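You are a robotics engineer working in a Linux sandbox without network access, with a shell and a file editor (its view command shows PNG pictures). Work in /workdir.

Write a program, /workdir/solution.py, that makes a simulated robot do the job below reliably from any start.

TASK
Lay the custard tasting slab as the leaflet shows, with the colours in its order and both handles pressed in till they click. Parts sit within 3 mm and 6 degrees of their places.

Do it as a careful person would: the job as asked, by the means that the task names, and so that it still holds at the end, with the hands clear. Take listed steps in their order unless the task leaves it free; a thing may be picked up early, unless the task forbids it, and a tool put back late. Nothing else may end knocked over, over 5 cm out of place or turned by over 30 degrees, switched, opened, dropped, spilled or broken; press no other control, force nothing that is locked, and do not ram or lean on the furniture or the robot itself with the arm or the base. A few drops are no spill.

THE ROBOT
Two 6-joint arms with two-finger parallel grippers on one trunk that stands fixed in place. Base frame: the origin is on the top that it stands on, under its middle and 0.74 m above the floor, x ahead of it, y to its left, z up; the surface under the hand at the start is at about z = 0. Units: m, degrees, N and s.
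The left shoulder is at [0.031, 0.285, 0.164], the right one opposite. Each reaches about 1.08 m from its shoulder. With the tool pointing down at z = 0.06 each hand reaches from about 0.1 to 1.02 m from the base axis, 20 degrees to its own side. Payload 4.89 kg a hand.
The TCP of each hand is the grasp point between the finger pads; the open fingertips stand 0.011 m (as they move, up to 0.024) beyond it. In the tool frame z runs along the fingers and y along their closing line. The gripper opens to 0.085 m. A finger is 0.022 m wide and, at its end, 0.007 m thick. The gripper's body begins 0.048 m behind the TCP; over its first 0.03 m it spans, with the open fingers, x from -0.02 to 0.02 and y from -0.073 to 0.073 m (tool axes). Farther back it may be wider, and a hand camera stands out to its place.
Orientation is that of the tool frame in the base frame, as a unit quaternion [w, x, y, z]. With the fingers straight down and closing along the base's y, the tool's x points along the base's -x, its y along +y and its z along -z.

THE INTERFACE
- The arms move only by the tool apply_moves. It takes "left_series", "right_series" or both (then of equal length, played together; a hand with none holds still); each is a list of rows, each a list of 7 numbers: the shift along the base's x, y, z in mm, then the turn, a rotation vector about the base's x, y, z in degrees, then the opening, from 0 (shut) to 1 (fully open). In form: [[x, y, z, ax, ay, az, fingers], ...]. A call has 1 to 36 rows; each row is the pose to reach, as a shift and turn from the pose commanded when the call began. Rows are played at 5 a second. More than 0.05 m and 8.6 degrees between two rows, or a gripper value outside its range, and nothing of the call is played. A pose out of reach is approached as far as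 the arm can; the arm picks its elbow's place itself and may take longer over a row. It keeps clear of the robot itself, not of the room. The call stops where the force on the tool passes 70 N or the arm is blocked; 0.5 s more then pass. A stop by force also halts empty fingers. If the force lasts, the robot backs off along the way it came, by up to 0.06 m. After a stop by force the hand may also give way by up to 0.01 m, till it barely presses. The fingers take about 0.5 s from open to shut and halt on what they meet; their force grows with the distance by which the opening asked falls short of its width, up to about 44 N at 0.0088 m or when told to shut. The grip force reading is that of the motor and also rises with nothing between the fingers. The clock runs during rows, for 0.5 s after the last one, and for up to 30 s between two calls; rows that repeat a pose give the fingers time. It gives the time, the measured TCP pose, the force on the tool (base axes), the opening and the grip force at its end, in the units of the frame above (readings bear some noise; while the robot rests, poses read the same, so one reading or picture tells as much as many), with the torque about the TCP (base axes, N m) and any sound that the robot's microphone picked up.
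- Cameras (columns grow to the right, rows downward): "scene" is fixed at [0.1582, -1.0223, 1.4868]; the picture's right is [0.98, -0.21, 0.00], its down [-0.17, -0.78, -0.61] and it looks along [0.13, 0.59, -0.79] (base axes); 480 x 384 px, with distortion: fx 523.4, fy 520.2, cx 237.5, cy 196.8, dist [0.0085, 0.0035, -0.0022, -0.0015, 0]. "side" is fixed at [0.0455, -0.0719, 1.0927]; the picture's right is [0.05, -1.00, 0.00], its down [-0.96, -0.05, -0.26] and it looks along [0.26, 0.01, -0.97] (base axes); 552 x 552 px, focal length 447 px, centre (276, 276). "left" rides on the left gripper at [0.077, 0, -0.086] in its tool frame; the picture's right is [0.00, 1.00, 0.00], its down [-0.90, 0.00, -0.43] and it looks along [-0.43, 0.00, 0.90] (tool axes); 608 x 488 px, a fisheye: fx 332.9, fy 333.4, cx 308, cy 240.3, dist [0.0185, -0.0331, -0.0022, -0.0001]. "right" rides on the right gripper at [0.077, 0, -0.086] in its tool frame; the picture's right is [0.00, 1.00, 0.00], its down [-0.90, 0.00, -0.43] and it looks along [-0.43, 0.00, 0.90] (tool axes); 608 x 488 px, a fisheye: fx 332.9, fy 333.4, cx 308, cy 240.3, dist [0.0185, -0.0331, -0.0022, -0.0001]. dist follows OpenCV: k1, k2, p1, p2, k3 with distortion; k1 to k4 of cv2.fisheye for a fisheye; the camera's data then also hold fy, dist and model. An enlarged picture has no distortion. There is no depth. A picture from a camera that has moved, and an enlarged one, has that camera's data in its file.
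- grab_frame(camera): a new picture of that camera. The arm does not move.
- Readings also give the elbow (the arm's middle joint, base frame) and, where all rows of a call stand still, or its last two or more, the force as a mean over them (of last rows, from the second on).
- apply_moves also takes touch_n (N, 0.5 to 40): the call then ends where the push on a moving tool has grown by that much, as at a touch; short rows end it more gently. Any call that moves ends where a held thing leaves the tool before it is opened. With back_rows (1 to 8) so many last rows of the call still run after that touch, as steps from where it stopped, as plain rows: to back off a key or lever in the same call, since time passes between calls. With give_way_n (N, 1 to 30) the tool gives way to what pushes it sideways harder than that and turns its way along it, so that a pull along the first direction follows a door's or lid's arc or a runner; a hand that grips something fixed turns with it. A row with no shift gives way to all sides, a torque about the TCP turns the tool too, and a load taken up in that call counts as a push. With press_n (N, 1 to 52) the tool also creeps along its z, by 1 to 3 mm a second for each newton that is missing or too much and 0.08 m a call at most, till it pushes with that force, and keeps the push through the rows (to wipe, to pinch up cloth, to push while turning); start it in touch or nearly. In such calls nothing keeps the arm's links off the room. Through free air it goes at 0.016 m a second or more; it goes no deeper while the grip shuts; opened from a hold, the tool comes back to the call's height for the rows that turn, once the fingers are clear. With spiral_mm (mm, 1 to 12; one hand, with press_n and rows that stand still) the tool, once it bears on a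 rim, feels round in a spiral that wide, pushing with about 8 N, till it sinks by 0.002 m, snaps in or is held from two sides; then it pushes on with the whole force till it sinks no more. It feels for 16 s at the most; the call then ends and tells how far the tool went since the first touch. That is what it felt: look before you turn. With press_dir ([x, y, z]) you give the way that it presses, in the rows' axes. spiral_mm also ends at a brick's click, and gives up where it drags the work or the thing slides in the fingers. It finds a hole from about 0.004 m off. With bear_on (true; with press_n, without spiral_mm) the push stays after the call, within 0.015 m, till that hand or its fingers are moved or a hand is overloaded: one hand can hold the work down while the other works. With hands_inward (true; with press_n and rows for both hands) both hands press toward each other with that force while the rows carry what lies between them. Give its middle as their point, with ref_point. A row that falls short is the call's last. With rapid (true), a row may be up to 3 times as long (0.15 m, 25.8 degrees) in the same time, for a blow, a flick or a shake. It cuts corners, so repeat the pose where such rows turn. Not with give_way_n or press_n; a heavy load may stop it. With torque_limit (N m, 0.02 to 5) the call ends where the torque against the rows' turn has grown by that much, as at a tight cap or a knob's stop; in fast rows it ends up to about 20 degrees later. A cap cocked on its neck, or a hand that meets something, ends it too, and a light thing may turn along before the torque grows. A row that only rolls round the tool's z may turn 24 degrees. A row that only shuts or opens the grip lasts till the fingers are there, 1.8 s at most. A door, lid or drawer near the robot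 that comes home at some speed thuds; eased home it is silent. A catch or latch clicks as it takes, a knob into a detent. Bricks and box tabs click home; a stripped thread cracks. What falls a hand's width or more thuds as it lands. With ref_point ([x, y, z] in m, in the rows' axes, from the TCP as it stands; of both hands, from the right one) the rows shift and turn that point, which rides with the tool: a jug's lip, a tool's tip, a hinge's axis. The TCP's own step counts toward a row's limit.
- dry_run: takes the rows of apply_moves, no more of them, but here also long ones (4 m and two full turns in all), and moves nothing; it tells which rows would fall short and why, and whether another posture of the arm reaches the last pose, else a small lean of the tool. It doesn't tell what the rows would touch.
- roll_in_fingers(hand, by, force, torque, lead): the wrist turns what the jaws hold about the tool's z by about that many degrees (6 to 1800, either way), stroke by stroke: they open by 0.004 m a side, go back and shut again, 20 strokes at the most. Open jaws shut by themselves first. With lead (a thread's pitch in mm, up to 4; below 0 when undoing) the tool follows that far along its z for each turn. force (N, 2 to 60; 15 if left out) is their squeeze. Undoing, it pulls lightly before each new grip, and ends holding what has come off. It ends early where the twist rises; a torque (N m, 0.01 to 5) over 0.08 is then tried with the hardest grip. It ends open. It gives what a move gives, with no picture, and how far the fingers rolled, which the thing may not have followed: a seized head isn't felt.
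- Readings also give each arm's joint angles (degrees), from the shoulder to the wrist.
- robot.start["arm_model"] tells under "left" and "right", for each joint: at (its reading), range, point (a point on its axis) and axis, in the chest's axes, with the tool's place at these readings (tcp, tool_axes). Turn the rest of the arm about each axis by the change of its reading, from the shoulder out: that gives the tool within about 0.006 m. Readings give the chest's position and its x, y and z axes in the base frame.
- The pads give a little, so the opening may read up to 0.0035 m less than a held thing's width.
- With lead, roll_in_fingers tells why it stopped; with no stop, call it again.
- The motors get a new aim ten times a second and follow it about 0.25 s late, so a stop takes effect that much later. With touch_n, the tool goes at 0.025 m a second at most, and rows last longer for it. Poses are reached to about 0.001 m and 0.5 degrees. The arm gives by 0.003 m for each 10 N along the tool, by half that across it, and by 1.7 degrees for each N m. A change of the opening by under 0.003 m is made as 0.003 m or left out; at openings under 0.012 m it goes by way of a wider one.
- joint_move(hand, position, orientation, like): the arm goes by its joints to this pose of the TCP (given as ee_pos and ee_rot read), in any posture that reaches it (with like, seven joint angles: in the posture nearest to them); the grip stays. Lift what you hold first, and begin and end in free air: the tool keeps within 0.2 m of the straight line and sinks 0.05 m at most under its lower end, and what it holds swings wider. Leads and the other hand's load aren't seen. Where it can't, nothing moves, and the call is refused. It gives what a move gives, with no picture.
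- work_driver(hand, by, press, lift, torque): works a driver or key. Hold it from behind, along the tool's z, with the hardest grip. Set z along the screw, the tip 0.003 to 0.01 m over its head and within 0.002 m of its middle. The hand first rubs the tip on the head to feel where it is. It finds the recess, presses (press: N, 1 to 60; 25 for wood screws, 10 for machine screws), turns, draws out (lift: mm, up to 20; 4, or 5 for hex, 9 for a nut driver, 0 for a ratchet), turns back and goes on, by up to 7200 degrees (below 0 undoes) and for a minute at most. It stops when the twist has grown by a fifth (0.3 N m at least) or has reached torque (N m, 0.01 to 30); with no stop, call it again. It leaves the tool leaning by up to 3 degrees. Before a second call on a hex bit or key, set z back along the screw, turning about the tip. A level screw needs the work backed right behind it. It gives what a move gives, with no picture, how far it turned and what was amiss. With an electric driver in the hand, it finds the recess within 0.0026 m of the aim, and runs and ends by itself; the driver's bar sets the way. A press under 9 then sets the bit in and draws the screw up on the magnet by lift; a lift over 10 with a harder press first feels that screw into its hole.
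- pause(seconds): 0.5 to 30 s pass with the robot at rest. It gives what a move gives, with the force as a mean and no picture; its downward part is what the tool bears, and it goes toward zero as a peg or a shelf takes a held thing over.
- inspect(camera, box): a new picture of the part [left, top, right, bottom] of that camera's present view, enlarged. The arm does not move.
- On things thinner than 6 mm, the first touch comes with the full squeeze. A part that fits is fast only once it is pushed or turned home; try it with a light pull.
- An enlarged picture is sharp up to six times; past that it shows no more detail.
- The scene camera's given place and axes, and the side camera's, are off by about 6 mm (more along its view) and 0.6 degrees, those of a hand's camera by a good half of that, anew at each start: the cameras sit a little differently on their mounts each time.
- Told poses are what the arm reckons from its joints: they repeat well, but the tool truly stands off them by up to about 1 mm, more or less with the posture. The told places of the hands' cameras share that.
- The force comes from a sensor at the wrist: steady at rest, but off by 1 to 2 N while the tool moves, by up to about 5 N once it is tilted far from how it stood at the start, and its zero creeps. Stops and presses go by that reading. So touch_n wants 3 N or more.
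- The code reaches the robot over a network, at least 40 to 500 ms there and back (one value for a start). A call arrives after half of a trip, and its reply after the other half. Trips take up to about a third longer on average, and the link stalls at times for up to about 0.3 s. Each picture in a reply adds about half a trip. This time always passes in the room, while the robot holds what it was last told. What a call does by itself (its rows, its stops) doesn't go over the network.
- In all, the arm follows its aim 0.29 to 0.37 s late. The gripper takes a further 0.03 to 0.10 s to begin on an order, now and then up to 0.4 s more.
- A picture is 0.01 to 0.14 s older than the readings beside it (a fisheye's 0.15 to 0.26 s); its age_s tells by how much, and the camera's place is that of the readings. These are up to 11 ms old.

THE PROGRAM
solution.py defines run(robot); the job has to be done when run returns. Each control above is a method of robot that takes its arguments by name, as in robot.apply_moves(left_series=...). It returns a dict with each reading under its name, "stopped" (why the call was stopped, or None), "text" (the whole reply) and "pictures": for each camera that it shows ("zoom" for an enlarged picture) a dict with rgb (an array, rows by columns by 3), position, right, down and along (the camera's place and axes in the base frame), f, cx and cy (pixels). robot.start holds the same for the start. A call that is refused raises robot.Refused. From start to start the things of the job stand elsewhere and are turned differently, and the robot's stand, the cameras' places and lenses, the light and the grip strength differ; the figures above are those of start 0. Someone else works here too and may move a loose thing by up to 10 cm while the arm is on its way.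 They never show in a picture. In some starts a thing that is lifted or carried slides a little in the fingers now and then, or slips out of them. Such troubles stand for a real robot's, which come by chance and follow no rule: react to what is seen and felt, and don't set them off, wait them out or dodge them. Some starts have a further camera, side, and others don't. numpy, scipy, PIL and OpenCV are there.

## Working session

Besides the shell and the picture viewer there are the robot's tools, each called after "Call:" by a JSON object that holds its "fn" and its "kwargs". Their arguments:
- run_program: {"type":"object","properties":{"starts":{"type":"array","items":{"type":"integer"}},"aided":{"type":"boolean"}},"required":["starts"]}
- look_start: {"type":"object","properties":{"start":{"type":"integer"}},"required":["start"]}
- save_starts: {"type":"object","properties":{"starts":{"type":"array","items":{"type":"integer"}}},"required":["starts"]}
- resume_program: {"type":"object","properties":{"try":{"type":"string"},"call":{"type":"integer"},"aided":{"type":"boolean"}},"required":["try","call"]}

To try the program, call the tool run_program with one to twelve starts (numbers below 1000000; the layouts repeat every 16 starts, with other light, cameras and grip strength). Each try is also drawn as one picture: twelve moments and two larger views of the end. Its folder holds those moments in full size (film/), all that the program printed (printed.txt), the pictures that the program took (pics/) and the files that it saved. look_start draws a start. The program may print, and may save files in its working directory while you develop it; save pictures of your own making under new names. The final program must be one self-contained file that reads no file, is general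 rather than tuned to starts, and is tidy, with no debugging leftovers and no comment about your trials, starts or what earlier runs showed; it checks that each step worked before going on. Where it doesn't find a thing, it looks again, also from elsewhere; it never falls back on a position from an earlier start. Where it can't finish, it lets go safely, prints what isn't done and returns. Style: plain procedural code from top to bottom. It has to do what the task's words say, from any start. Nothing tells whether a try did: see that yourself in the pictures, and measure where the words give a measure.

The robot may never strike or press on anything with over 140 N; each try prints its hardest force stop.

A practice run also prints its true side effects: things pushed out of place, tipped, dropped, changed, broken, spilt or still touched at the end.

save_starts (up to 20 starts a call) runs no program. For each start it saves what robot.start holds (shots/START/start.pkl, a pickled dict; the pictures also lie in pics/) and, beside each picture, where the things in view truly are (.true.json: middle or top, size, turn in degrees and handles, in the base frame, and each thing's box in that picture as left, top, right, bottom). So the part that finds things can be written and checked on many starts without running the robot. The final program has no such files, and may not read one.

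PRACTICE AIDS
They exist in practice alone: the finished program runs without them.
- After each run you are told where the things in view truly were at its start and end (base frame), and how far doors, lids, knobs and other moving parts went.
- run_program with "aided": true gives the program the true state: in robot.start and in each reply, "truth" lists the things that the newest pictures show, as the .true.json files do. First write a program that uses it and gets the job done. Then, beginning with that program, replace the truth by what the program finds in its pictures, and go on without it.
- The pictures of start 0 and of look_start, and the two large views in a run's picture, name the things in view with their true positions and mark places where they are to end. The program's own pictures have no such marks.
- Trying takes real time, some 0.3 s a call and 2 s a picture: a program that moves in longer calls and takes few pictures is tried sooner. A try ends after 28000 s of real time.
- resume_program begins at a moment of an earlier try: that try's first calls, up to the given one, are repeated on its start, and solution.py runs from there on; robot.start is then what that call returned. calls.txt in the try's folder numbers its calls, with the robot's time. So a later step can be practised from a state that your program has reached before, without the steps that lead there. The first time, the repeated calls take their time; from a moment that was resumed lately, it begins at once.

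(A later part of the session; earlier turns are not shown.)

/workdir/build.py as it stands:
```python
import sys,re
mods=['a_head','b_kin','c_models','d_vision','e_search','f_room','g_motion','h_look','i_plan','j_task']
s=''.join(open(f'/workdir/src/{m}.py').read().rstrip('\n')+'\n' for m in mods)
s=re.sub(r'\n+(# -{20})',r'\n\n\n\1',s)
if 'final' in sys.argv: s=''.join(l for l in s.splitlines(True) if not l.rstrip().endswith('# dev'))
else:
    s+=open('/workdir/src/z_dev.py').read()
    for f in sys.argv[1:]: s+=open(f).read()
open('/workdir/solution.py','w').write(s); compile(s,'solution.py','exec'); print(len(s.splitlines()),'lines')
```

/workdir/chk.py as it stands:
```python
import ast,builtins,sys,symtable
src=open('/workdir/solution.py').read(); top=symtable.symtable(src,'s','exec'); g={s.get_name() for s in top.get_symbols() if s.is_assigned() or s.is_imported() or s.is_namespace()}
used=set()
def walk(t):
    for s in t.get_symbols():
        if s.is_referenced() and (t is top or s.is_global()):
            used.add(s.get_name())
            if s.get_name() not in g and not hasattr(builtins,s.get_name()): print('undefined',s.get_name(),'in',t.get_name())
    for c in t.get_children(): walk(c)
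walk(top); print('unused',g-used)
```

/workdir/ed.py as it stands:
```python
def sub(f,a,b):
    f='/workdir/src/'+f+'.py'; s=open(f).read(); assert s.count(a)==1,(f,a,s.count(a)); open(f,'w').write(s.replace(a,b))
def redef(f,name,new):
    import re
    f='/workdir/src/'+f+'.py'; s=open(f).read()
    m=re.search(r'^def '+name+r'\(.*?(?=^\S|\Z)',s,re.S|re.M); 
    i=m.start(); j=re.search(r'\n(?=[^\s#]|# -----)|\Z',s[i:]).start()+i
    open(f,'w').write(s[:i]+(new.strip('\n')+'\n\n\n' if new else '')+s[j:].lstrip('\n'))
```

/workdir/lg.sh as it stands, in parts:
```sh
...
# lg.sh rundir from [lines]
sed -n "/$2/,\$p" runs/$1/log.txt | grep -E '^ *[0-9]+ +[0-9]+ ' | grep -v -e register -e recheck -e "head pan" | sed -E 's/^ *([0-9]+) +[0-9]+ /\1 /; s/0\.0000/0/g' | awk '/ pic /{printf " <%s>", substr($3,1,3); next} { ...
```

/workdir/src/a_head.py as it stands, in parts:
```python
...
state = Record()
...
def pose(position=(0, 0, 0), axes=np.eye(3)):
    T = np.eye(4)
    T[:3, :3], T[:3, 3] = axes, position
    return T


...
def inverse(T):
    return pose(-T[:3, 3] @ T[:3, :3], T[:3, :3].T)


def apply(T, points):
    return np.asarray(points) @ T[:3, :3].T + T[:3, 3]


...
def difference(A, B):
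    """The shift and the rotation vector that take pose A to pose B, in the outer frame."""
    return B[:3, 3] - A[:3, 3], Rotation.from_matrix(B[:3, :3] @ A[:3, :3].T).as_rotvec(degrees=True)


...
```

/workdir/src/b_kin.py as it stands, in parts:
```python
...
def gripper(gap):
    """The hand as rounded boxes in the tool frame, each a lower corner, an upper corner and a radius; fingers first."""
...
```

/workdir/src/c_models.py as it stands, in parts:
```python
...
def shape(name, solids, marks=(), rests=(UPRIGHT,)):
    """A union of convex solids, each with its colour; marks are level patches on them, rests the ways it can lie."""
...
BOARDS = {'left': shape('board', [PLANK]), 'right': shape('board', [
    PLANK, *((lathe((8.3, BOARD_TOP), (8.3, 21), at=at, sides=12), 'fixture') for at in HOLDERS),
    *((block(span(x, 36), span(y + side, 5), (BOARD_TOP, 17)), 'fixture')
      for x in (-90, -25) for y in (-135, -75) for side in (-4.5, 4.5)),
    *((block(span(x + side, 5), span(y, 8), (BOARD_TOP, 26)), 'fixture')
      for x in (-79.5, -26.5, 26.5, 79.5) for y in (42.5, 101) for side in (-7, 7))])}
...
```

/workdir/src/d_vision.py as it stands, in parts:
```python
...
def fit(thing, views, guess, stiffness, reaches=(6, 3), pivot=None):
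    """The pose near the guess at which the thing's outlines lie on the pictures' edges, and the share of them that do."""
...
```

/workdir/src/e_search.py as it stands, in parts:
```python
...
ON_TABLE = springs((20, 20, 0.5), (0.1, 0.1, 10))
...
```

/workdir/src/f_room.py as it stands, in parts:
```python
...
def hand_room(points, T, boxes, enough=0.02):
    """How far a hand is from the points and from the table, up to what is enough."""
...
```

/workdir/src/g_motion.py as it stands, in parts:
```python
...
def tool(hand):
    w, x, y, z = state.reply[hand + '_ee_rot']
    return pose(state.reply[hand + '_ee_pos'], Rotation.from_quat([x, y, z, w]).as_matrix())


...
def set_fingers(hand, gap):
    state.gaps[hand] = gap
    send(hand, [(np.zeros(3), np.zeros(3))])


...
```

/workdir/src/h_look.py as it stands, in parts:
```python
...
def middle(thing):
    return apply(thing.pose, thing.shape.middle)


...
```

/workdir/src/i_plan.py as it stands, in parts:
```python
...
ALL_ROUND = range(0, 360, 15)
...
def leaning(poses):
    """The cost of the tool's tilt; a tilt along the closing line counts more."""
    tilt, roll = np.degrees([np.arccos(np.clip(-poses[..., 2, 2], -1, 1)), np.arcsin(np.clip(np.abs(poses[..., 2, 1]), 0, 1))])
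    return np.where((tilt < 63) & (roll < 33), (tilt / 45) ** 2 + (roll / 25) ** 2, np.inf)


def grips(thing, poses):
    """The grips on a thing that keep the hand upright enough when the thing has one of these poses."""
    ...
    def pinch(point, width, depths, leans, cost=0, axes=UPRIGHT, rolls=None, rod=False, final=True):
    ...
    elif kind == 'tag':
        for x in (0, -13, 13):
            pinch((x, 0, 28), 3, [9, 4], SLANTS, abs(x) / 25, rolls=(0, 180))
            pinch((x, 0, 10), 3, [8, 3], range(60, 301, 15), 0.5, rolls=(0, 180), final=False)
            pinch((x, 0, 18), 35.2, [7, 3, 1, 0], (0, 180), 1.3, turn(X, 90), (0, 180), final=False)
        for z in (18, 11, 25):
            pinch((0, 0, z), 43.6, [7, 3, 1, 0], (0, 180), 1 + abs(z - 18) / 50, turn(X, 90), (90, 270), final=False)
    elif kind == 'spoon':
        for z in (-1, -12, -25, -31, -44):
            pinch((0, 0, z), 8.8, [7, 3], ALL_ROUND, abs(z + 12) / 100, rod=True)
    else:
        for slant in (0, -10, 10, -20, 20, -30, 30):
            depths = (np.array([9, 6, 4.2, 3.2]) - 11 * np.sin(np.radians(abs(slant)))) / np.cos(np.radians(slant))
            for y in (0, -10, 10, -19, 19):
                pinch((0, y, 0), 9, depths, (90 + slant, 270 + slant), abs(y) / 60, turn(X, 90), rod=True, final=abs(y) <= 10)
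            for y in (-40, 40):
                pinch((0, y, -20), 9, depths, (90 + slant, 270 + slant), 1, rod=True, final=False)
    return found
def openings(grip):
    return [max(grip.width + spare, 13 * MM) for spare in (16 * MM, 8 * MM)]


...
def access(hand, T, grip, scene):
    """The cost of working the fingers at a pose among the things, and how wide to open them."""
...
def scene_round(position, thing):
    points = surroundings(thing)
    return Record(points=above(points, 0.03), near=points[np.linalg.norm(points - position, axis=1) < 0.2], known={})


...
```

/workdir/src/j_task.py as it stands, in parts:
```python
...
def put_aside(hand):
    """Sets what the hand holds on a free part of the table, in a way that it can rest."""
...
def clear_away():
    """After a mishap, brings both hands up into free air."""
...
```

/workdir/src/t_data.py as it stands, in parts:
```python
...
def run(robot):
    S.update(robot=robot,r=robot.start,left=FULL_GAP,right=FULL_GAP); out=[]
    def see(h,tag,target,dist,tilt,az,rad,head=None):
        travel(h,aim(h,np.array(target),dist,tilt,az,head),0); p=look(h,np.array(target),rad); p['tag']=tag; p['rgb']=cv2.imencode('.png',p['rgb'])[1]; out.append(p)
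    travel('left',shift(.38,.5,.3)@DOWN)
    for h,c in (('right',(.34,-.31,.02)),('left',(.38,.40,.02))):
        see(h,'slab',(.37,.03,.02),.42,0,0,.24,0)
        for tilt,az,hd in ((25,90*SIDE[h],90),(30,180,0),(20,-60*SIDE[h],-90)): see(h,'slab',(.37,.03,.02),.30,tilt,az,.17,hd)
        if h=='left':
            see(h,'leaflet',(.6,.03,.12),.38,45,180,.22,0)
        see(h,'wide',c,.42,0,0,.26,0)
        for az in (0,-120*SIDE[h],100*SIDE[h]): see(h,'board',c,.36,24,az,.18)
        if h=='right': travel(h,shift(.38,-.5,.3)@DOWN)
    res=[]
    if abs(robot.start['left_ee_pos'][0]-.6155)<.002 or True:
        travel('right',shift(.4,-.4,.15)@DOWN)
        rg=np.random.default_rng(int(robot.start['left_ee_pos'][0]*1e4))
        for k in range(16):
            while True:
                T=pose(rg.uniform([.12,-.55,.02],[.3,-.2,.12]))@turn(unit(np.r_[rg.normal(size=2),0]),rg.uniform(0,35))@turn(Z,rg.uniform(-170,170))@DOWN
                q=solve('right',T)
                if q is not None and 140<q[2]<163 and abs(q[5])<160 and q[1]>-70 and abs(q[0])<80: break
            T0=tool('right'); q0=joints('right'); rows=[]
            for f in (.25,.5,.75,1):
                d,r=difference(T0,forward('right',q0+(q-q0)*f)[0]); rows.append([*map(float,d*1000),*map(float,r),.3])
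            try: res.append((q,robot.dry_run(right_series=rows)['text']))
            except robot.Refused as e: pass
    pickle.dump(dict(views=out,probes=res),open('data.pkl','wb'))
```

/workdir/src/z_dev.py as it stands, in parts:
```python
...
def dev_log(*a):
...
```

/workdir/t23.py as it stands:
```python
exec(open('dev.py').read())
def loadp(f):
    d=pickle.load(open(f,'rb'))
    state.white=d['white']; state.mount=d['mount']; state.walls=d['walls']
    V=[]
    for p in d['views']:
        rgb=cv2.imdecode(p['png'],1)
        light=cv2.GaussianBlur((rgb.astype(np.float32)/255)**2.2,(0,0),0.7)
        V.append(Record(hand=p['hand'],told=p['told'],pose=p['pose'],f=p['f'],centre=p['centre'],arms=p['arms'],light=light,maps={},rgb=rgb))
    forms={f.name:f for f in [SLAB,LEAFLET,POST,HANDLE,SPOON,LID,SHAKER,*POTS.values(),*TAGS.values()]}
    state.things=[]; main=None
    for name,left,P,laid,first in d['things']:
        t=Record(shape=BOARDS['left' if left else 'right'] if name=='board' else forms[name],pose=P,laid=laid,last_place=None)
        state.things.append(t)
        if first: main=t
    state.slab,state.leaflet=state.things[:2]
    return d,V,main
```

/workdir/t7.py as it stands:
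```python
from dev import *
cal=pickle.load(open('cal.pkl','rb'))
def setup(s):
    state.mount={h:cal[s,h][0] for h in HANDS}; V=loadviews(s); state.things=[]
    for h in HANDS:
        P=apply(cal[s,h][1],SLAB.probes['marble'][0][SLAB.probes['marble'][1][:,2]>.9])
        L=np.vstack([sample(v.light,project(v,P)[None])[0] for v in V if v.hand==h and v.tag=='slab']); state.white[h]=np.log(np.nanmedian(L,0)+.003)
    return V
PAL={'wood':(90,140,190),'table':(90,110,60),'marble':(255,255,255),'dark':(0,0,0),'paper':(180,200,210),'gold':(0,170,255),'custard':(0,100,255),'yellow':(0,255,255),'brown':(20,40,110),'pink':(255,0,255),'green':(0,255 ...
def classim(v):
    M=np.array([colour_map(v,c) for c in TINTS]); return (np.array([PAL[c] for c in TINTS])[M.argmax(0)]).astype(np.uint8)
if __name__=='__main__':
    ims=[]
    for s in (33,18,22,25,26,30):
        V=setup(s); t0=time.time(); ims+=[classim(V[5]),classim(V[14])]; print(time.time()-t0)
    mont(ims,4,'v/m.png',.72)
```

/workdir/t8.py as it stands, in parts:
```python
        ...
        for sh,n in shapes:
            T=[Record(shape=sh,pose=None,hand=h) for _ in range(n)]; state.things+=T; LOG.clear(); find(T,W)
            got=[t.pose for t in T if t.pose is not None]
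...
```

```bash
cd /workdir; export OMP_NUM_THREADS=1 OPENBLAS_NUM_THREADS=1; sed -i 's/pose=None,hand=h)/pose=None,hand=h,last_place=None)/' t8.py; (python t8.py > t8.out 2>&1 &); cat > t33.py <<'E'
exec(open('t23.py').read())
for f,x,at in (('runs/013_start57/079_survey_slab.pkl',115,(0.456,-0.369)),('runs/013_start51/084_survey_slab.pkl',58,(0.45,-0.29))):
    d,V,_=loadp(f)
    thing=min((t for t in state.things if t.shape.loose and t.pose is not None),key=lambda t:np.linalg.norm(middle(t)[:2]-at))
    here=scene_round(middle(thing),thing); board=[t for t in state.things if t.shape is BOARDS['right']][0]
    print('spoon in board',apply(inverse(board.pose),apply(thing.pose,[(0,0,0),(0,0,-.025)]))*1e3)
    T,s=fit(board,V,board.pose,ON_TABLE,(12,4)); print(s,difference(board.pose,T))
    for g in grips(thing,thing.pose[None]):
        if leaning(thing.pose@g.pose)<0.05:
            T=thing.pose@g.pose; print(g.point,g.cost,[round(1e3*hand_room(here.near,T,gripper(gap)),1) for gap in (g.width,*openings(g))],bool(access('right',T,g,here)))
E
python t33.py
```

```text
spoon in board [[81.42431627 81.04817251 24.46189257]
 [81.83612056 56.05228813 24.27167804]]
0.8276118040084839 (array([-0.00314691, -0.00187495,  0.00031431]), array([-0.04007242, -0.04434076,  0.07512369]))
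[ 0.     0.    -0.001] 0.11 [np.float32(5.8), np.float32(6.3), np.float32(5.8)] True
[ 0.     0.    -0.001] 0.11 [np.float32(5.8), np.float32(6.3), np.float32(5.8)] True
[ 0.     0.    -0.001] 0.31 [np.float32(5.8), np.float32(6.3), np.float32(5.9)] True
[ 0.     0.    -0.001] 0.31 [np.float32(5.8), np.float32(6.3), np.float32(5.9)] True
[ 0.     0.    -0.012] 0.0 [np.float32(8.3), np.float32(8.6), np.float32(8.3)] True
[ 0.     0.    -0.012] 0.0 [np.float32(8.3), np.float32(8.6), np.float32(8.3)] True
[ 0.     0.    -0.012] 0.2 [np.float32(11.4), np.float32(11.3), np.float32(11.3)] True
[ 0.     0.    -0.012] 0.2 [np.float32(11.4), np.float32(11.3), np.float32(11.3)] True
[ 0.     0.    -0.025] 0.13 [np.float32(0.0), np.float32(0.4), np.float32(0.0)] False
[ 0.     0.    -0.025] 0.13 [np.float32(0.0), np.float32(0.4), np.float32(0.0)] False
[ 0.     0.    -0.025] 0.33 [np.float32(0.0), np.float32(0.4), np.float32(0.0)] False
[ 0.     0.    -0.025] 0.33 [np.float32(0.0), np.float32(0.4), np.float32(0.0)] False
[ 0.     0.    -0.031] 0.19 [np.float32(0.0), np.float32(0.3), np.float32(0.0)] False
[ 0.     0.    -0.031] 0.19 [np.float32(0.0), np.float32(0.3), np.float32(0.0)] False
[ 0.     0.    -0.031] 0.39 [np.float32(0.0), np.float32(0.3), np.float32(0.0)] False
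[ 0.     0.    -0.031] 0.39 [np.float32(0.0), np.float32(0.3), np.float32(0.0)] False
[ 0.     0.    -0.044] 0.32 [np.float32(0.0), np.float32(0.3), np.float32(0.0)] False
[ 0.     0.    -0.044] 0.32 [np.float32(0.0), np.float32(0.3), np.float32(0.0)] False
[ 0.     0.    -0.044] 0.52 [np.float32(0.0), np.float32(0.3), np.float32(0.0)] False
[ 0.     0.    -0.044] 0.52 [np.float32(0.0), np.float32(0.3), np.float32(0.0)] False
spoon in board [[28.67809034 82.11386168 24.31668339]
 [29.09727826 57.11819266 24.11466427]]
0.8315715193748474 (array([-0.00183968, -0.00195835, -0.00028985]), array([-0.05092084, -0.03246663, -0.12918826]))
[ 0.     0.    -0.001] 0.11 [np.float32(4.8), np.float32(5.2), np.float32(4.8)] False
[ 0.     0.    -0.001] 0.11 [np.float32(4.8), np.float32(5.2), np.float32(4.8)] True
[ 0.     0.    -0.001] 0.31 [np.float32(4.8), np.float32(5.2), np.float32(4.8)] False
[ 0.     0.    -0.001] 0.31 [np.float32(4.8), np.float32(5.2), np.float32(4.8)] True
[ 0.     0.    -0.012] 0.0 [np.float32(8.1), np.float32(8.5), np.float32(8.2)] False
[ 0.     0.    -0.012] 0.0 [np.float32(8.1), np.float32(8.5), np.float32(8.2)] True
[ 0.     0.    -0.012] 0.2 [np.float32(12.1), np.float32(12.4), np.float32(12.2)] False
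[ 0.     0.    -0.012] 0.2 [np.float32(12.1), np.float32(12.4), np.float32(12.2)] True
[ 0.     0.    -0.025] 0.13 [np.float32(0.0), np.float32(0.1), np.float32(0.0)] False
[ 0.     0.    -0.025] 0.13 [np.float32(0.0), np.float32(0.1), np.float32(0.0)] False
[ 0.     0.    -0.025] 0.33 [np.float32(0.0), np.float32(0.1), np.float32(0.0)] False
[ 0.     0.    -0.025] 0.33 [np.float32(0.0), np.float32(0.1), np.float32(0.0)] False
[ 0.     0.    -0.031] 0.19 [np.float32(0.0), np.float32(0.0), np.float32(0.0)] False
[ 0.     0.    -0.031] 0.19 [np.float32(0.0), np.float32(0.0), np.float32(0.0)] False
[ 0.     0.    -0.031] 0.39 [np.float32(0.0), np.float32(0.1), np.float32(0.0)] False
[ 0.     0.    -0.031] 0.39 [np.float32(0.0), np.float32(0.1), np.float32(0.0)] False
[ 0.     0.    -0.044] 0.32 [np.float32(0.0), np.float32(0.0), np.float32(0.0)] False
[ 0.     0.    -0.044] 0.32 [np.float32(0.0), np.float32(0.0), np.float32(0.0)] False
[ 0.     0.    -0.044] 0.52 [np.float32(0.0), np.float32(0.0), np.float32(0.0)] False
[ 0.     0.    -0.044] 0.52 [np.float32(0.0), np.float32(0.0), np.float32(0.0)] False
```

```bash
cd /workdir; export OMP_NUM_THREADS=1 OPENBLAS_NUM_THREADS=1; for r in 52 53 56 57 58 62; do grep -B4 'slipped out' runs/013_start$r/log.txt | grep -v -e 'head pan, tilt: [^/]*$' -e register -e pic -e ' at mm' | cut -c1-130 | tail -8; echo; done | sed -E 's/^ *([0-9]+) +[0-9]+ /\1 /' | grep -v MISHAP; python - <<'E'
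from ed import *
sub('i_plan',"""        for z in (-1, -12, -25, -31, -44):
            pinch((0, 0, z), 8.8, [7, 3], ALL_ROUND, abs(z + 12) / 100, rod=True)""","""        for z in (0, -12, -22, -26, -44):
            pinch((0, 0, z), 8.8, [6, 3], ALL_ROUND, abs(z + 12) / 100, rod=True)""")
E
grep -v print t8.out; grep print t8.out | awk '{print $3}' | sort -n | tail -5
```

```text
625 grip right brown tag 0.0028 0.0030 (1.0 0.200 0.600)
626    | right 8 head pan, tilt: [13.0, 64.7] / stopped in row 5 (right hand): the held thing left the tool; the commanded p

414 grip left green pot 0.0547 0.0564 (-1.0 0.200 1.0)
416 carry left 0.574 None
422    | left 19 stopped in row 6 (left hand): the held thing left the tool; the commanded pose is now the measured one
--
773 grip right brown tag 0.0029 0.0030 (-1.2 0.300 0.800)
775    | right 7 stopped in row 7 (right hand): the held thing left the tool; the commanded pose is now the measured one

510 grip left lid 0.0160 0.0160 (0.0000 -0.100 1.4)
512 carry left 0.514 None
519    | left 11 stopped in row 5 (left hand): the held thing left the tool; the commanded pose is now the measured one

384 grip left green pot 0.0552 0.0564 (-0.100 -0.300 -0.200)
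385    | left 7 stopped in row 5 (left hand): the held thing left the tool; the commanded pose is now the measured one

424 grip right pink pot 0.0552 0.0564 (0.600 0.500 1.1)
426    | right 8 stopped in row 8 (right hand): the held thing left the tool; the commanded pose is now the measured one

607 grip right yellow tag 0.0029 0.0030 (-1.4 0.700 0.600)
608    | right 7 stopped in row 6 (right hand): the held thing left the tool; the commanded pose is now the measured one

33 13s  bod[84|49] hae[98 96|48] spn[94 92 93 93|71] yeg[93|] brg[92|39] pig[99|43] grg[85|] bod[94|26] yet[99|] brt[90|73] pit[95|49] grt[93|15] lid[97 100 99 99|] shr[83|]
18 13s  bod[85|55] hae[98 98|62] spn[85 91 88 83|72] yeg[93|] brg[96|47] pig[99|34] grg[98|] bod[58|59] yet[97|] brt[87|] pit[95|] grt[96|50] lid[99 98 97 95|] shr[87|50]
0.208
0.227
0.24
0.258
0.628
```

```bash
cd /workdir; export OMP_NUM_THREADS=1 OPENBLAS_NUM_THREADS=1; cat > src/x_drop.py <<'E'


# practice only: lets go of things on purpose, to try the recoveries
_drop = Record(left=None, rng=None)
_CHANCE = dict(tag=0.75, spoon=0.5, handle=0.5, lid=0.35, pot=0.25, shaker=0.7)
_play, _lay = play, lay


def play(hand, poses, **options):
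    if hand in state.holds and _drop.left is not None and 'touch_n' not in options and len(state.holds) == 1:
        steps = np.cumsum(np.linalg.norm(np.diff([T[:3, 3] for T in [tool(hand), *poses]], axis=0), axis=1))
        if steps[-1] > _drop.left:
            _play(hand, poses[:int(np.searchsorted(steps, _drop.left)) + 1])
            _drop.left = None
            dev_log('DROP', state.holds[hand].thing.shape.name, middle(state.holds[hand].thing))
            try:
                set_fingers(hand, state.holds[hand].width + 0.007)
            finally:
                set_fingers(hand, 0)
        _drop.left -= steps[-1]
    return _play(hand, poses, **options)


def lay(job):
    if _drop.rng is None:
        _drop.rng = np.random.default_rng(int(abs(state.robot.start['left_ee_pos'][0]) * 1e6))
    r = _drop.rng
    _drop.left = None
    if job.thing is None and r.random() < _CHANCE[job.shape.kind]:
        _drop.left = r.uniform(0.04, 0.2) if r.random() < 0.75 else r.uniform(0.2, 0.5)
    if getattr(job, 'given_up', False):
        return
    try:
        _lay(job)
    except Mishap as mishap:
        dev_log('GIVEN UP', job.name, mishap)
        job.given_up = True
        _drop.left = None
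        try:
            clear_away()
            for hand in list(state.holds):
                put_aside(hand)
        except Mishap:
            pass
        if job.thing is not None and job.thing.pose is None:
            job.thing.laid = False


_inspect_slab = inspect_slab


def inspect_slab(jobs):
    _inspect_slab([job for job in jobs if job.thing is not None and job.thing.laid])
E
python build.py src/x_drop.py; python chk.py;  grep -v print t8.out; grep print t8.out | awk '{print $3}' | sort -n | tail -5
```

```text
1787 lines
unused {'run'}
33 13s  bod[84|49] hae[98 96|48] spn[94 92 93 93|71] yeg[93|] brg[92|39] pig[99|43] grg[85|] bod[94|26] yet[99|] brt[90|73] pit[95|49] grt[93|15] lid[97 100 99 99|] shr[83|]
18 13s  bod[85|55] hae[98 98|62] spn[85 91 88 83|72] yeg[93|] brg[96|47] pig[99|34] grg[98|] bod[58|59] yet[97|] brt[87|] pit[95|] grt[96|50] lid[99 98 97 95|] shr[87|50]
19 13s  bod[85|47] hae[97 98|68] spn[88 93 94 89|81] yeg[92|52] brg[88|46] pig[98|50] grg[92|] bod[93|61] yet[98|] brt[91|43] pit[96|] grt[94|] lid[100 98 97 95|] shr[89|62]
0.258
0.303
0.35
0.355
0.628
```

Call:
{"fn": "run_program", "kwargs": {"starts": [64,65,66,67,68,69,70,71,73,74,76,78], "aided": true}}

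```text
start 64: the program ran to its end; ended at 3859 s after 1709 calls; force stops 0; side effects: none; picture: runs/014_start64/film.png
truly, at the start (base frame, m): marble slab middle [0.334, 0.055, 0.011], turned -91.0 degrees; yellow custard pot middle [0.253, 0.384, 0.027], turned -90.0 degrees; yellow flavour tag middle [0.288, -0.184, 0.027], turned -92.0 degrees; brown custard pot middle [0.38, 0.389, 0.027], turned -30.0 degrees; brown flavour tag middle [0.229, -0.182, 0.027], turned -92.0 degrees; pink custard pot middle [0.253, 0.472, 0.027], turned -90.0 degrees; pink flavour tag middle [0.286, -0.249, 0.027], turned -92.0 degrees; green custard pot middle [0.34, 0.472, 0.027], turned -90.0 degrees; green flavour tag middle [0.226, -0.246, 0.027], turned -92.0 degrees; glass lid middle [0.416, 0.472, 0.024], turned -90.0 degrees; glass lid middle [0.52, 0.464, 0.024], turned 21.0 degrees; glass lid middle [0.381, 0.296, 0.024], turned 97.0 degrees; glass lid middle [0.526, 0.368, 0.024], turned -172.0 degrees; tasting spoon middle [0.447, -0.201, 0.024], turned -92.0 degrees; tasting spoon middle [0.445, -0.254, 0.024], turned -92.0 degrees; tasting spoon middle [0.443, -0.307, 0.024], turned -92.0 degrees
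truly, at the end (base frame, m): marble slab middle [0.334, 0.055, 0.011], turned -91.0 degrees; yellow custard pot middle [0.332, 0.16, 0.032], turned -26.0 degrees; yellow flavour tag middle [0.272, 0.161, 0.031], turned -91.0 degrees; brown custard pot middle [0.331, 0.09, 0.032], turned -81.0 degrees; brown flavour tag middle [0.271, 0.092, 0.031], turned -91.0 degrees; pink custard pot middle [0.329, 0.019, 0.032], turned -54.0 degrees; pink flavour tag middle [0.269, 0.021, 0.031], turned -91.0 degrees; green custard pot middle [0.327, -0.05, 0.032], turned -178.0 degrees; green flavour tag middle [0.267, -0.049, 0.031], turned -92.0 degrees; glass lid middle [0.329, 0.02, 0.059], turned -174.0 degrees; glass lid middle [0.329, -0.05, 0.059], turned -78.0 degrees; glass lid middle [0.365, 0.198, 0.048], turned 120.0 degrees; glass lid middle [0.332, 0.09, 0.059], turned 103.0 degrees; tasting spoon middle [0.395, 0.168, 0.061], turned -93.0 degrees; tasting spoon middle [0.393, 0.112, 0.061], turned -92.0 degrees; tasting spoon middle [0.39, -0.004, 0.061], turned -90.0 degrees
handle at 162 mm: the handle slipped out
brown pot at -35 mm: the brown pot slipped out
lid at -105 mm: the lid slipped out
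lid at -105 mm: no lid was found
lid at -105 mm: no lid was found
lid at -105 mm: the lid is not where it was
lid at -105 mm: no lid was found
lid at -105 mm: no grip on the lid is free
lid at -105 mm: no grip on the lid is free
lid at -105 mm: no lid was found
lid at -105 mm: no grip on the lid is free
lid at -105 mm: no lid was found
pink tag at 35 mm: the pink tag slipped out
green tag at 105 mm: the green tag slipped out
shaker at 0 mm: the shaker slipped out
spoon at -115 mm: the spoon does not sit right
spoon at -58 mm: the spoon has shifted in the hand
spoon at -58 mm: the spoon cannot be laid as it is held
spoon at 58 mm: the spoon slipped out
spoon at 58 mm: the spoon does not sit right
spoon at 115 mm: the spoon slipped out
spoon at 115 mm: the fingers missed the spoon
spoon at 115 mm: the spoon does not sit right
spoon at 115 mm: the spoon does not sit right
spoon at 115 mm: the spoon does not sit right
Not done: lid at -105 mm

start 65: the program ran to its end; ended at 2047 s after 992 calls; force stops 0; side effects: none; picture: runs/014_start65/film.png
truly, at the start (base frame, m): marble slab middle [0.361, 0.062, 0.011], turned -89.0 degrees; yellow custard pot middle [0.253, 0.384, 0.027], turned -90.0 degrees; yellow flavour tag middle [0.293, -0.17, 0.027], turned -90.0 degrees; brown custard pot middle [0.34, 0.384, 0.027], turned -90.0 degrees; brown flavour tag middle [0.233, -0.17, 0.027], turned -90.0 degrees; pink custard pot middle [0.253, 0.472, 0.027], turned -90.0 degrees; pink flavour tag middle [0.293, -0.235, 0.027], turned -90.0 degrees; green custard pot middle [0.34, 0.472, 0.027], turned -90.0 degrees; green flavour tag middle [0.233, -0.235, 0.027], turned -90.0 degrees; glass lid middle [0.416, 0.472, 0.024], turned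 -90.0 degrees; glass lid middle [0.496, 0.472, 0.024], turned -90.0 degrees; glass lid middle [0.416, 0.384, 0.024], turned -90.0 degrees; glass lid middle [0.534, 0.338, 0.023], turned -101.0 degrees; tasting spoon middle [0.453, -0.18, 0.024], turned -90.0 degrees; tasting spoon middle [0.453, -0.233, 0.024], turned -90.0 degrees; tasting spoon middle [0.453, -0.286, 0.024], turned -90.0 degrees
truly, at the end (base frame, m): marble slab middle [0.361, 0.062, 0.011], turned -89.0 degrees; yellow custard pot middle [0.355, 0.166, 0.032], turned -157.0 degrees; yellow flavour tag middle [0.295, 0.166, 0.031], turned -89.0 degrees; brown custard pot middle [0.357, 0.097, 0.032], turned 165.0 degrees; brown flavour tag middle [0.296, 0.096, 0.031], turned -89.0 degrees; pink custard pot middle [0.359, 0.027, 0.032], turned 178.0 degrees; pink flavour tag middle [0.298, 0.026, 0.031], turned 91.0 degrees; green custard pot middle [0.359, -0.043, 0.032], turned 162.0 degrees; green flavour tag middle [0.299, -0.045, 0.031], turned -88.0 degrees; glass lid middle [0.359, 0.027, 0.059], turned 156.0 degrees; glass lid middle [0.36, -0.043, 0.059], turned 165.0 degrees; glass lid middle [0.356, 0.166, 0.059], turned 155.0 degrees; glass lid middle [0.357, 0.097, 0.059], turned -153.0 degrees; tasting spoon middle [0.416, 0.178, 0.061], turned -85.0 degrees; tasting spoon middle [0.44, -0.203, 0.013], turned -90.0 degrees; tasting spoon middle [0.315, -0.039, 0.026], turned -6.0 degrees
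handle at -162 mm: the handle slipped out
yellow pot at -105 mm: the yellow pot slipped out
lid at -35 mm: the lid slipped out
yellow tag at -105 mm: the yellow tag slipped out
brown tag at -35 mm: the brown tag slipped out
pink tag at 35 mm: the pink tag slipped out
shaker at 0 mm: the shaker slipped out
spoon at -115 mm: the spoon does not sit right
spoon at -58 mm: the spoon slipped out
spoon at -58 mm: no grip on the spoon is free
spoon at -58 mm: no grip on the spoon is free
spoon at -58 mm: no grip on the spoon is free
spoon at -58 mm: no grip on the spoon is free
spoon at -58 mm: no grip on the spoon is free
spoon at -58 mm: no grip on the spoon is free
spoon at -58 mm: no grip on the spoon is free
spoon at -58 mm: no grip on the spoon is free
spoon at -58 mm: no grip on the spoon is free
spoon at 58 mm: the spoon slipped out
spoon at 58 mm: no grip on the spoon is free
spoon at 58 mm: no grip on the spoon is free
spoon at 58 mm: no grip on the spoon is free
spoon at 58 mm: no grip on the spoon is free
spoon at 58 mm: no grip on the spoon is free
spoon at 58 mm: no grip on the spoon is free
spoon at 58 mm: no grip on the spoon is free
spoon at 58 mm: no grip on the spoon is free
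spoon at 58 mm: no grip on the spoon is free
Not done: spoon at -58 mm, spoon at 58 mm

start 66: the program ran to its end; ended at 4212 s after 2147 calls; force stops 0; side effects: none; picture: runs/014_start66/film.png
truly, at the start (base frame, m): marble slab middle [0.37, 0.055, 0.011], turned -90.0 degrees; yellow custard pot middle [0.253, 0.384, 0.027], turned -90.0 degrees; yellow flavour tag middle [0.293, -0.17, 0.027], turned -90.0 degrees; brown custard pot middle [0.362, 0.375, 0.027], turned -40.0 degrees; brown flavour tag middle [0.233, -0.17, 0.027], turned -90.0 degrees; pink custard pot middle [0.253, 0.472, 0.027], turned -90.0 degrees; pink flavour tag middle [0.293, -0.235, 0.027], turned -90.0 degrees; green custard pot middle [0.34, 0.472, 0.027], turned -90.0 degrees; green flavour tag middle [0.233, -0.235, 0.027], turned -90.0 degrees; glass lid middle [0.416, 0.472, 0.024], turned -90.0 degrees; glass lid middle [0.518, 0.5, 0.024], turned -22.0 degrees; glass lid middle [0.451, 0.303, 0.024], turned 16.0 degrees; glass lid middle [0.496, 0.384, 0.024], turned -90.0 degrees; tasting spoon middle [0.453, -0.18, 0.024], turned -90.0 degrees; tasting spoon middle [0.453, -0.233, 0.024], turned -90.0 degrees; tasting spoon middle [0.453, -0.286, 0.024], turned -90.0 degrees
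truly, at the end (base frame, m): marble slab middle [0.37, 0.055, 0.011], turned -89.0 degrees; yellow custard pot middle [0.365, 0.16, 0.032], turned -117.0 degrees; yellow flavour tag middle [0.304, 0.159, 0.031], turned -89.0 degrees; brown custard pot middle [0.365, 0.09, 0.032], turned -93.0 degrees; brown flavour tag middle [0.305, 0.089, 0.031], turned 91.0 degrees; pink custard pot middle [0.366, 0.019, 0.032], turned 156.0 degrees; pink flavour tag middle [0.307, 0.019, 0.031], turned -89.0 degrees; green custard pot middle [0.367, -0.05, 0.032], turned 176.0 degrees; green flavour tag middle [0.305, -0.051, 0.031], turned -89.0 degrees; glass lid middle [0.512, 0.057, 0.015], turned -84.0 degrees; glass lid middle [0.366, -0.051, 0.059], turned -97.0 degrees; glass lid middle [0.366, 0.16, 0.059], turned 111.0 degrees; glass lid middle [0.365, 0.09, 0.059], turned -155.0 degrees; tasting spoon middle [0.426, 0.17, 0.061], turned -86.0 degrees; tasting spoon middle [0.426, 0.113, 0.061], turned -90.0 degrees; tasting spoon middle [0.428, -0.003, 0.061], turned -88.0 degrees
handle at -162 mm: the handle slipped out
yellow pot at -105 mm: the yellow pot slipped out
brown pot at -35 mm: the brown pot slipped out
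pink pot at 35 mm: the pink pot slipped out
lid at -105 mm: the lid slipped out
lid at -35 mm: the lid slipped out
lid at 35 mm: the lid slipped out
lid at 35 mm: no lid was found
lid at 35 mm: no lid was found
lid at 35 mm: no lid was found
lid at 35 mm: no lid was found
lid at 35 mm: no lid was found
lid at 35 mm: no lid was found
lid at 35 mm: no lid was found
lid at 35 mm: no lid was found
lid at 35 mm: no lid was found
yellow tag at -105 mm: the yellow tag slipped out
yellow tag at -105 mm: the left hand touched something on its way
brown tag at -35 mm: the brown tag slipped out
pink tag at 35 mm: the pink tag slipped out
shaker at 0 mm: the shaker slipped out
spoon at -115 mm: the spoon has shifted in the hand
spoon at -115 mm: the spoon slipped out
spoon at -58 mm: the spoon has shifted in the hand
spoon at -58 mm: the spoon does not sit right
spoon at 58 mm: the spoon does not sit right
spoon at 115 mm: the spoon does not sit right
Not done: lid at 35 mm

start 67: the program ran to its end; ended at 5630 s after 2771 calls; force stops 0; side effects: none; picture: runs/014_start67/film.png
truly, at the start (base frame, m): marble slab middle [0.403, 0.058, 0.011], turned -90.0 degrees; yellow custard pot middle [0.253, 0.384, 0.027], turned -90.0 degrees; yellow flavour tag middle [0.293, -0.17, 0.027], turned -90.0 degrees; brown custard pot middle [0.392, 0.384, 0.027], turned 33.0 degrees; brown flavour tag middle [0.233, -0.17, 0.027], turned -90.0 degrees; pink custard pot middle [0.253, 0.472, 0.027], turned -90.0 degrees; pink flavour tag middle [0.293, -0.235, 0.027], turned -90.0 degrees; green custard pot middle [0.34, 0.472, 0.027], turned -90.0 degrees; green flavour tag middle [0.233, -0.235, 0.027], turned -90.0 degrees; glass lid middle [0.416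, 0.472, 0.024], turned -90.0 degrees; glass lid middle [0.507, 0.505, 0.024], turned 162.0 degrees; glass lid middle [0.382, 0.298, 0.024], turned 1.0 degrees; glass lid middle [0.496, 0.384, 0.024], turned -90.0 degrees; tasting spoon middle [0.453, -0.18, 0.024], turned -90.0 degrees; tasting spoon middle [0.453, -0.233, 0.024], turned -90.0 degrees; tasting spoon middle [0.453, -0.286, 0.024], turned -90.0 degrees
truly, at the end (base frame, m): marble slab middle [0.403, 0.058, 0.011], turned -90.0 degrees; yellow custard pot middle [0.399, 0.164, 0.032], turned 158.0 degrees; yellow flavour tag middle [0.361, 0.017, 0.04], turned 0.0 degrees; brown custard pot middle [0.399, 0.093, 0.032], turned 69.0 degrees; brown flavour tag middle [0.339, 0.093, 0.031], turned -91.0 degrees; pink custard pot middle [0.4, 0.024, 0.032], turned 122.0 degrees; pink flavour tag middle [0.339, 0.024, 0.031], turned -90.0 degrees; green custard pot middle [0.399, -0.047, 0.032], turned 86.0 degrees; green flavour tag middle [0.339, -0.047, 0.031], turned -90.0 degrees; glass lid middle [0.401, 0.024, 0.059], turned -52.0 degrees; glass lid middle [0.609, 0.426, 0.015], turned 49.0 degrees; glass lid middle [0.399, 0.164, 0.059], turned 45.0 degrees; glass lid middle [0.399, 0.093, 0.059], turned 148.0 degrees; tasting spoon middle [0.46, 0.173, 0.061], turned -88.0 degrees; tasting spoon middle [0.382, -0.129, 0.004], turned 86.0 degrees; tasting spoon middle [0.461, 0.001, 0.061], turned -89.0 degrees
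free
handle at 162 mm: no grip on the handle is free
handle at 162 mm: no grip on the handle is free
handle at 162 mm: no grip on the handle is free
handle at 162 mm: no grip on the handle is free
handle at 162 mm: no grip on the handle is free
handle at 162 mm: no grip on the handle is free
handle at 162 mm: no grip on the handle is free
handle at 162 mm: no grip on the handle is free
lid at 105 mm: the lid slipped out
lid at 105 mm: no grip on the lid is free
lid at 105 mm: no lid was found
lid at 105 mm: no lid was found
lid at 105 mm: no lid was found
lid at 105 mm: no lid was found
lid at 105 mm: no lid was found
lid at 105 mm: no grip on the lid is free
lid at 105 mm: no lid was found
lid at 105 mm: no lid was found
yellow tag at -105 mm: the yellow tag slipped out
yellow tag at -105 mm: no grip on the yellow tag is free
yellow tag at -105 mm: no grip on the yellow tag is free
yellow tag at -105 mm: no grip on the yellow tag is free
yellow tag at -105 mm: no grip on the yellow tag is free
yellow tag at -105 mm: no grip on the yellow tag is free
yellow tag at -105 mm: no grip on the yellow tag is free
yellow tag at -105 mm: no grip on the yellow tag is free
yellow tag at -105 mm: no yellow tag was found
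yellow tag at -105 mm: no grip on the yellow tag is free
brown tag at -35 mm: the brown tag slipped out
pink tag at 35 mm: the fingers missed the pink tag
pink tag at 35 mm: the pink tag does not go into its place
pink tag at 35 mm: the pink tag does not go into its place
pink tag at 35 mm: the pink tag does not go into its place
pink tag at 35 mm: the pink tag does not go into its place
pink tag at 35 mm: the pink tag slipped out
pink tag at 35 mm: the left hand touched something on its way
green tag at 105 mm: the green tag is not where it was
green tag at 105 mm: the green tag slipped out
spoon at -115 mm: the spoon is not where it was
spoon at -115 mm: the spoon slipped out
spoon at -58 mm: the spoon slipped out
spoon at -58 mm: no grip on the spoon is free
spoon at -58 mm: no grip on the spoon is free
spoon at -58 mm: no grip on the spoon is free
spoon at -58 mm: no grip on the spoon is free
spoon at -58 mm: no grip on the spoon is free
spoon at -58 mm: no grip on the spoon is free
spoon at -58 mm: no grip on the spoon is free
spoon at -58 mm: no grip on the spoon is free
spoon at -58 mm: no grip on the spoon is free
spoon at 58 mm: the spoon has shifted in the hand
Not done: handle at 162 mm, lid at 105 mm, yellow tag at -105 mm, spoon at -58 mm

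start 68: the program ran to its end; ended at 2027 s after 1022 calls; force stops 0; side effects: none; picture: runs/014_start68/film.png
truly, at the start (base frame, m): marble slab middle [0.325, 0.076, 0.011], turned -95.0 degrees; yellow custard pot middle [0.22, 0.369, 0.027], turned 2.0 degrees; yellow flavour tag middle [0.239, -0.199, 0.027], turned -88.0 degrees; brown custard pot middle [0.29, 0.384, 0.027], turned -90.0 degrees; brown flavour tag middle [0.179, -0.201, 0.027], turned -88.0 degrees; pink custard pot middle [0.203, 0.472, 0.027], turned -90.0 degrees; pink flavour tag middle [0.241, -0.264, 0.027], turned -89.0 degrees; green custard pot middle [0.29, 0.472, 0.027], turned -90.0 degrees; green flavour tag middle [0.182, -0.266, 0.027], turned -88.0 degrees; glass lid middle [0.366, 0.472, 0.024], turned -90.0 degrees; glass lid middle [0.465, 0.482, 0.024], turned 75.0 degrees; glass lid middle [0.366, 0.384, 0.024], turned -90.0 degrees; glass lid middle [0.488, 0.391, 0.022], turned -44.0 degrees; tasting spoon middle [0.399, -0.203, 0.024], turned -88.0 degrees; tasting spoon middle [0.401, -0.256, 0.024], turned -88.0 degrees; tasting spoon middle [0.403, -0.309, 0.024], turned -88.0 degrees
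truly, at the end (base frame, m): marble slab middle [0.325, 0.076, 0.011], turned -95.0 degrees; yellow custard pot middle [0.331, 0.181, 0.032], turned 69.0 degrees; yellow flavour tag middle [0.271, 0.186, 0.031], turned -95.0 degrees; brown custard pot middle [0.324, 0.111, 0.032], turned -13.0 degrees; brown flavour tag middle [0.265, 0.117, 0.031], turned -95.0 degrees; pink custard pot middle [0.319, 0.041, 0.032], turned -54.0 degrees; pink flavour tag middle [0.259, 0.047, 0.031], turned -95.0 degrees; green custard pot middle [0.312, -0.028, 0.032], turned -61.0 degrees; green flavour tag middle [0.253, -0.023, 0.031], turned 85.0 degrees; glass lid middle [0.318, 0.041, 0.059], turned 140.0 degrees; glass lid middle [0.313, -0.029, 0.059], turned -34.0 degrees; glass lid middle [0.33, 0.181, 0.059], turned 152.0 degrees; glass lid middle [0.325, 0.111, 0.059], turned 158.0 degrees; tasting spoon middle [0.393, 0.186, 0.061], turned -99.0 degrees; tasting spoon middle [0.388, 0.129, 0.061], turned -95.0 degrees; tasting spoon middle [0.378, 0.013, 0.061], turned -95.0 degrees
lid at -35 mm: the lid slipped out
lid at -35 mm: no lid was found
lid at 105 mm: the lid slipped out
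yellow tag at -105 mm: the yellow tag slipped out
brown tag at -35 mm: the brown tag slipped out
green tag at 105 mm: the green tag slipped out
shaker at 0 mm: the shaker slipped out
spoon at -115 mm: the spoon slipped out
spoon at -115 mm: the fingers missed the spoon
spoon at -115 mm: the right arm did not get through: stopped in row 6 (left hand): the held thing left the tool; the commanded pose is now the measured one
spoon at -115 mm: the spoon does not sit right
spoon at -115 mm: the spoon does not sit right
spoon at -115 mm: the slab is not where it was
spoon at 115 mm: the spoon has shifted in the hand
The slab is laid.

start 69: the program ran to its end; ended at 1849 s after 961 calls; force stops 0; side effects: none; picture: runs/014_start69/film.png
truly, at the start (base frame, m): marble slab middle [0.387, 0.058, 0.011], turned -89.0 degrees; yellow custard pot middle [0.253, 0.384, 0.027], turned -90.0 degrees; yellow flavour tag middle [0.279, -0.174, 0.027], turned -91.0 degrees; brown custard pot middle [0.34, 0.384, 0.027], turned -90.0 degrees; brown flavour tag middle [0.219, -0.173, 0.027], turned -91.0 degrees; pink custard pot middle [0.253, 0.472, 0.027], turned -90.0 degrees; pink flavour tag middle [0.277, -0.239, 0.027], turned -91.0 degrees; green custard pot middle [0.34, 0.472, 0.027], turned -90.0 degrees; green flavour tag middle [0.217, -0.238, 0.027], turned -91.0 degrees; glass lid middle [0.416, 0.472, 0.024], turned -90.0 degrees; glass lid middle [0.496, 0.472, 0.024], turned -90.0 degrees; glass lid middle [0.452, 0.293, 0.024], turned -172.0 degrees; glass lid middle [0.496, 0.384, 0.024], turned -90.0 degrees; tasting spoon middle [0.438, -0.188, 0.024], turned -91.0 degrees; tasting spoon middle [0.437, -0.241, 0.024],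 turned -91.0 degrees; tasting spoon middle [0.436, -0.294, 0.024], turned -91.0 degrees
truly, at the end (base frame, m): marble slab middle [0.387, 0.058, 0.011], turned -89.0 degrees; yellow custard pot middle [0.382, 0.163, 0.032], turned -18.0 degrees; yellow flavour tag middle [0.321, 0.161, 0.031], turned -89.0 degrees; brown custard pot middle [0.383, 0.093, 0.032], turned 176.0 degrees; brown flavour tag middle [0.267, -0.122, 0.002], turned -91.0 degrees; pink custard pot middle [0.383, 0.023, 0.032], turned -46.0 degrees; pink flavour tag middle [0.324, 0.022, 0.031], turned -89.0 degrees; green custard pot middle [0.385, -0.047, 0.032], turned 151.0 degrees; green flavour tag middle [0.325, -0.048, 0.031], turned -90.0 degrees; glass lid middle [0.384, 0.022, 0.059], turned 159.0 degrees; glass lid middle [0.385, -0.047, 0.059], turned 180.0 degrees; glass lid middle [0.382, 0.162, 0.059], turned 115.0 degrees; glass lid middle [0.383, 0.093, 0.059], turned -144.0 degrees; tasting spoon middle [0.442, 0.174, 0.061], turned -88.0 degrees; tasting spoon middle [0.443, 0.118, 0.061], turned -90.0 degrees; tasting spoon middle [0.446, 0.002, 0.061], turned -89.0 degrees
handle at -162 mm: the handle slipped out
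green pot at 105 mm: the green pot slipped out
yellow tag at -105 mm: the yellow tag slipped out
brown tag at -35 mm: the brown tag slipped out
brown tag at -35 mm: the fingers missed the brown tag
brown tag at -35 mm: no grip on the brown tag is free
brown tag at -35 mm: no grip on the brown tag is free
brown tag at -35 mm: no grip on the brown tag is free
brown tag at -35 mm: no grip on the brown tag is free
brown tag at -35 mm: no grip on the brown tag is free
brown tag at -35 mm: no grip on the brown tag is free
brown tag at -35 mm: no grip on the brown tag is free
brown tag at -35 mm: no grip on the brown tag is free
pink tag at 35 mm: the pink tag slipped out
green tag at 105 mm: the green tag slipped out
shaker at 0 mm: the shaker slipped out
spoon at -58 mm: the spoon slipped out
spoon at -58 mm: the spoon does not sit right
spoon at -58 mm: the spoon does not sit right
spoon at 58 mm: the spoon slipped out
Not done: brown tag at -35 mm

start 70: the program ran to its end; ended at 1838 s after 1014 calls; force stops 1, the hardest at 70 N; side effects: none; picture: runs/014_start70/film.png
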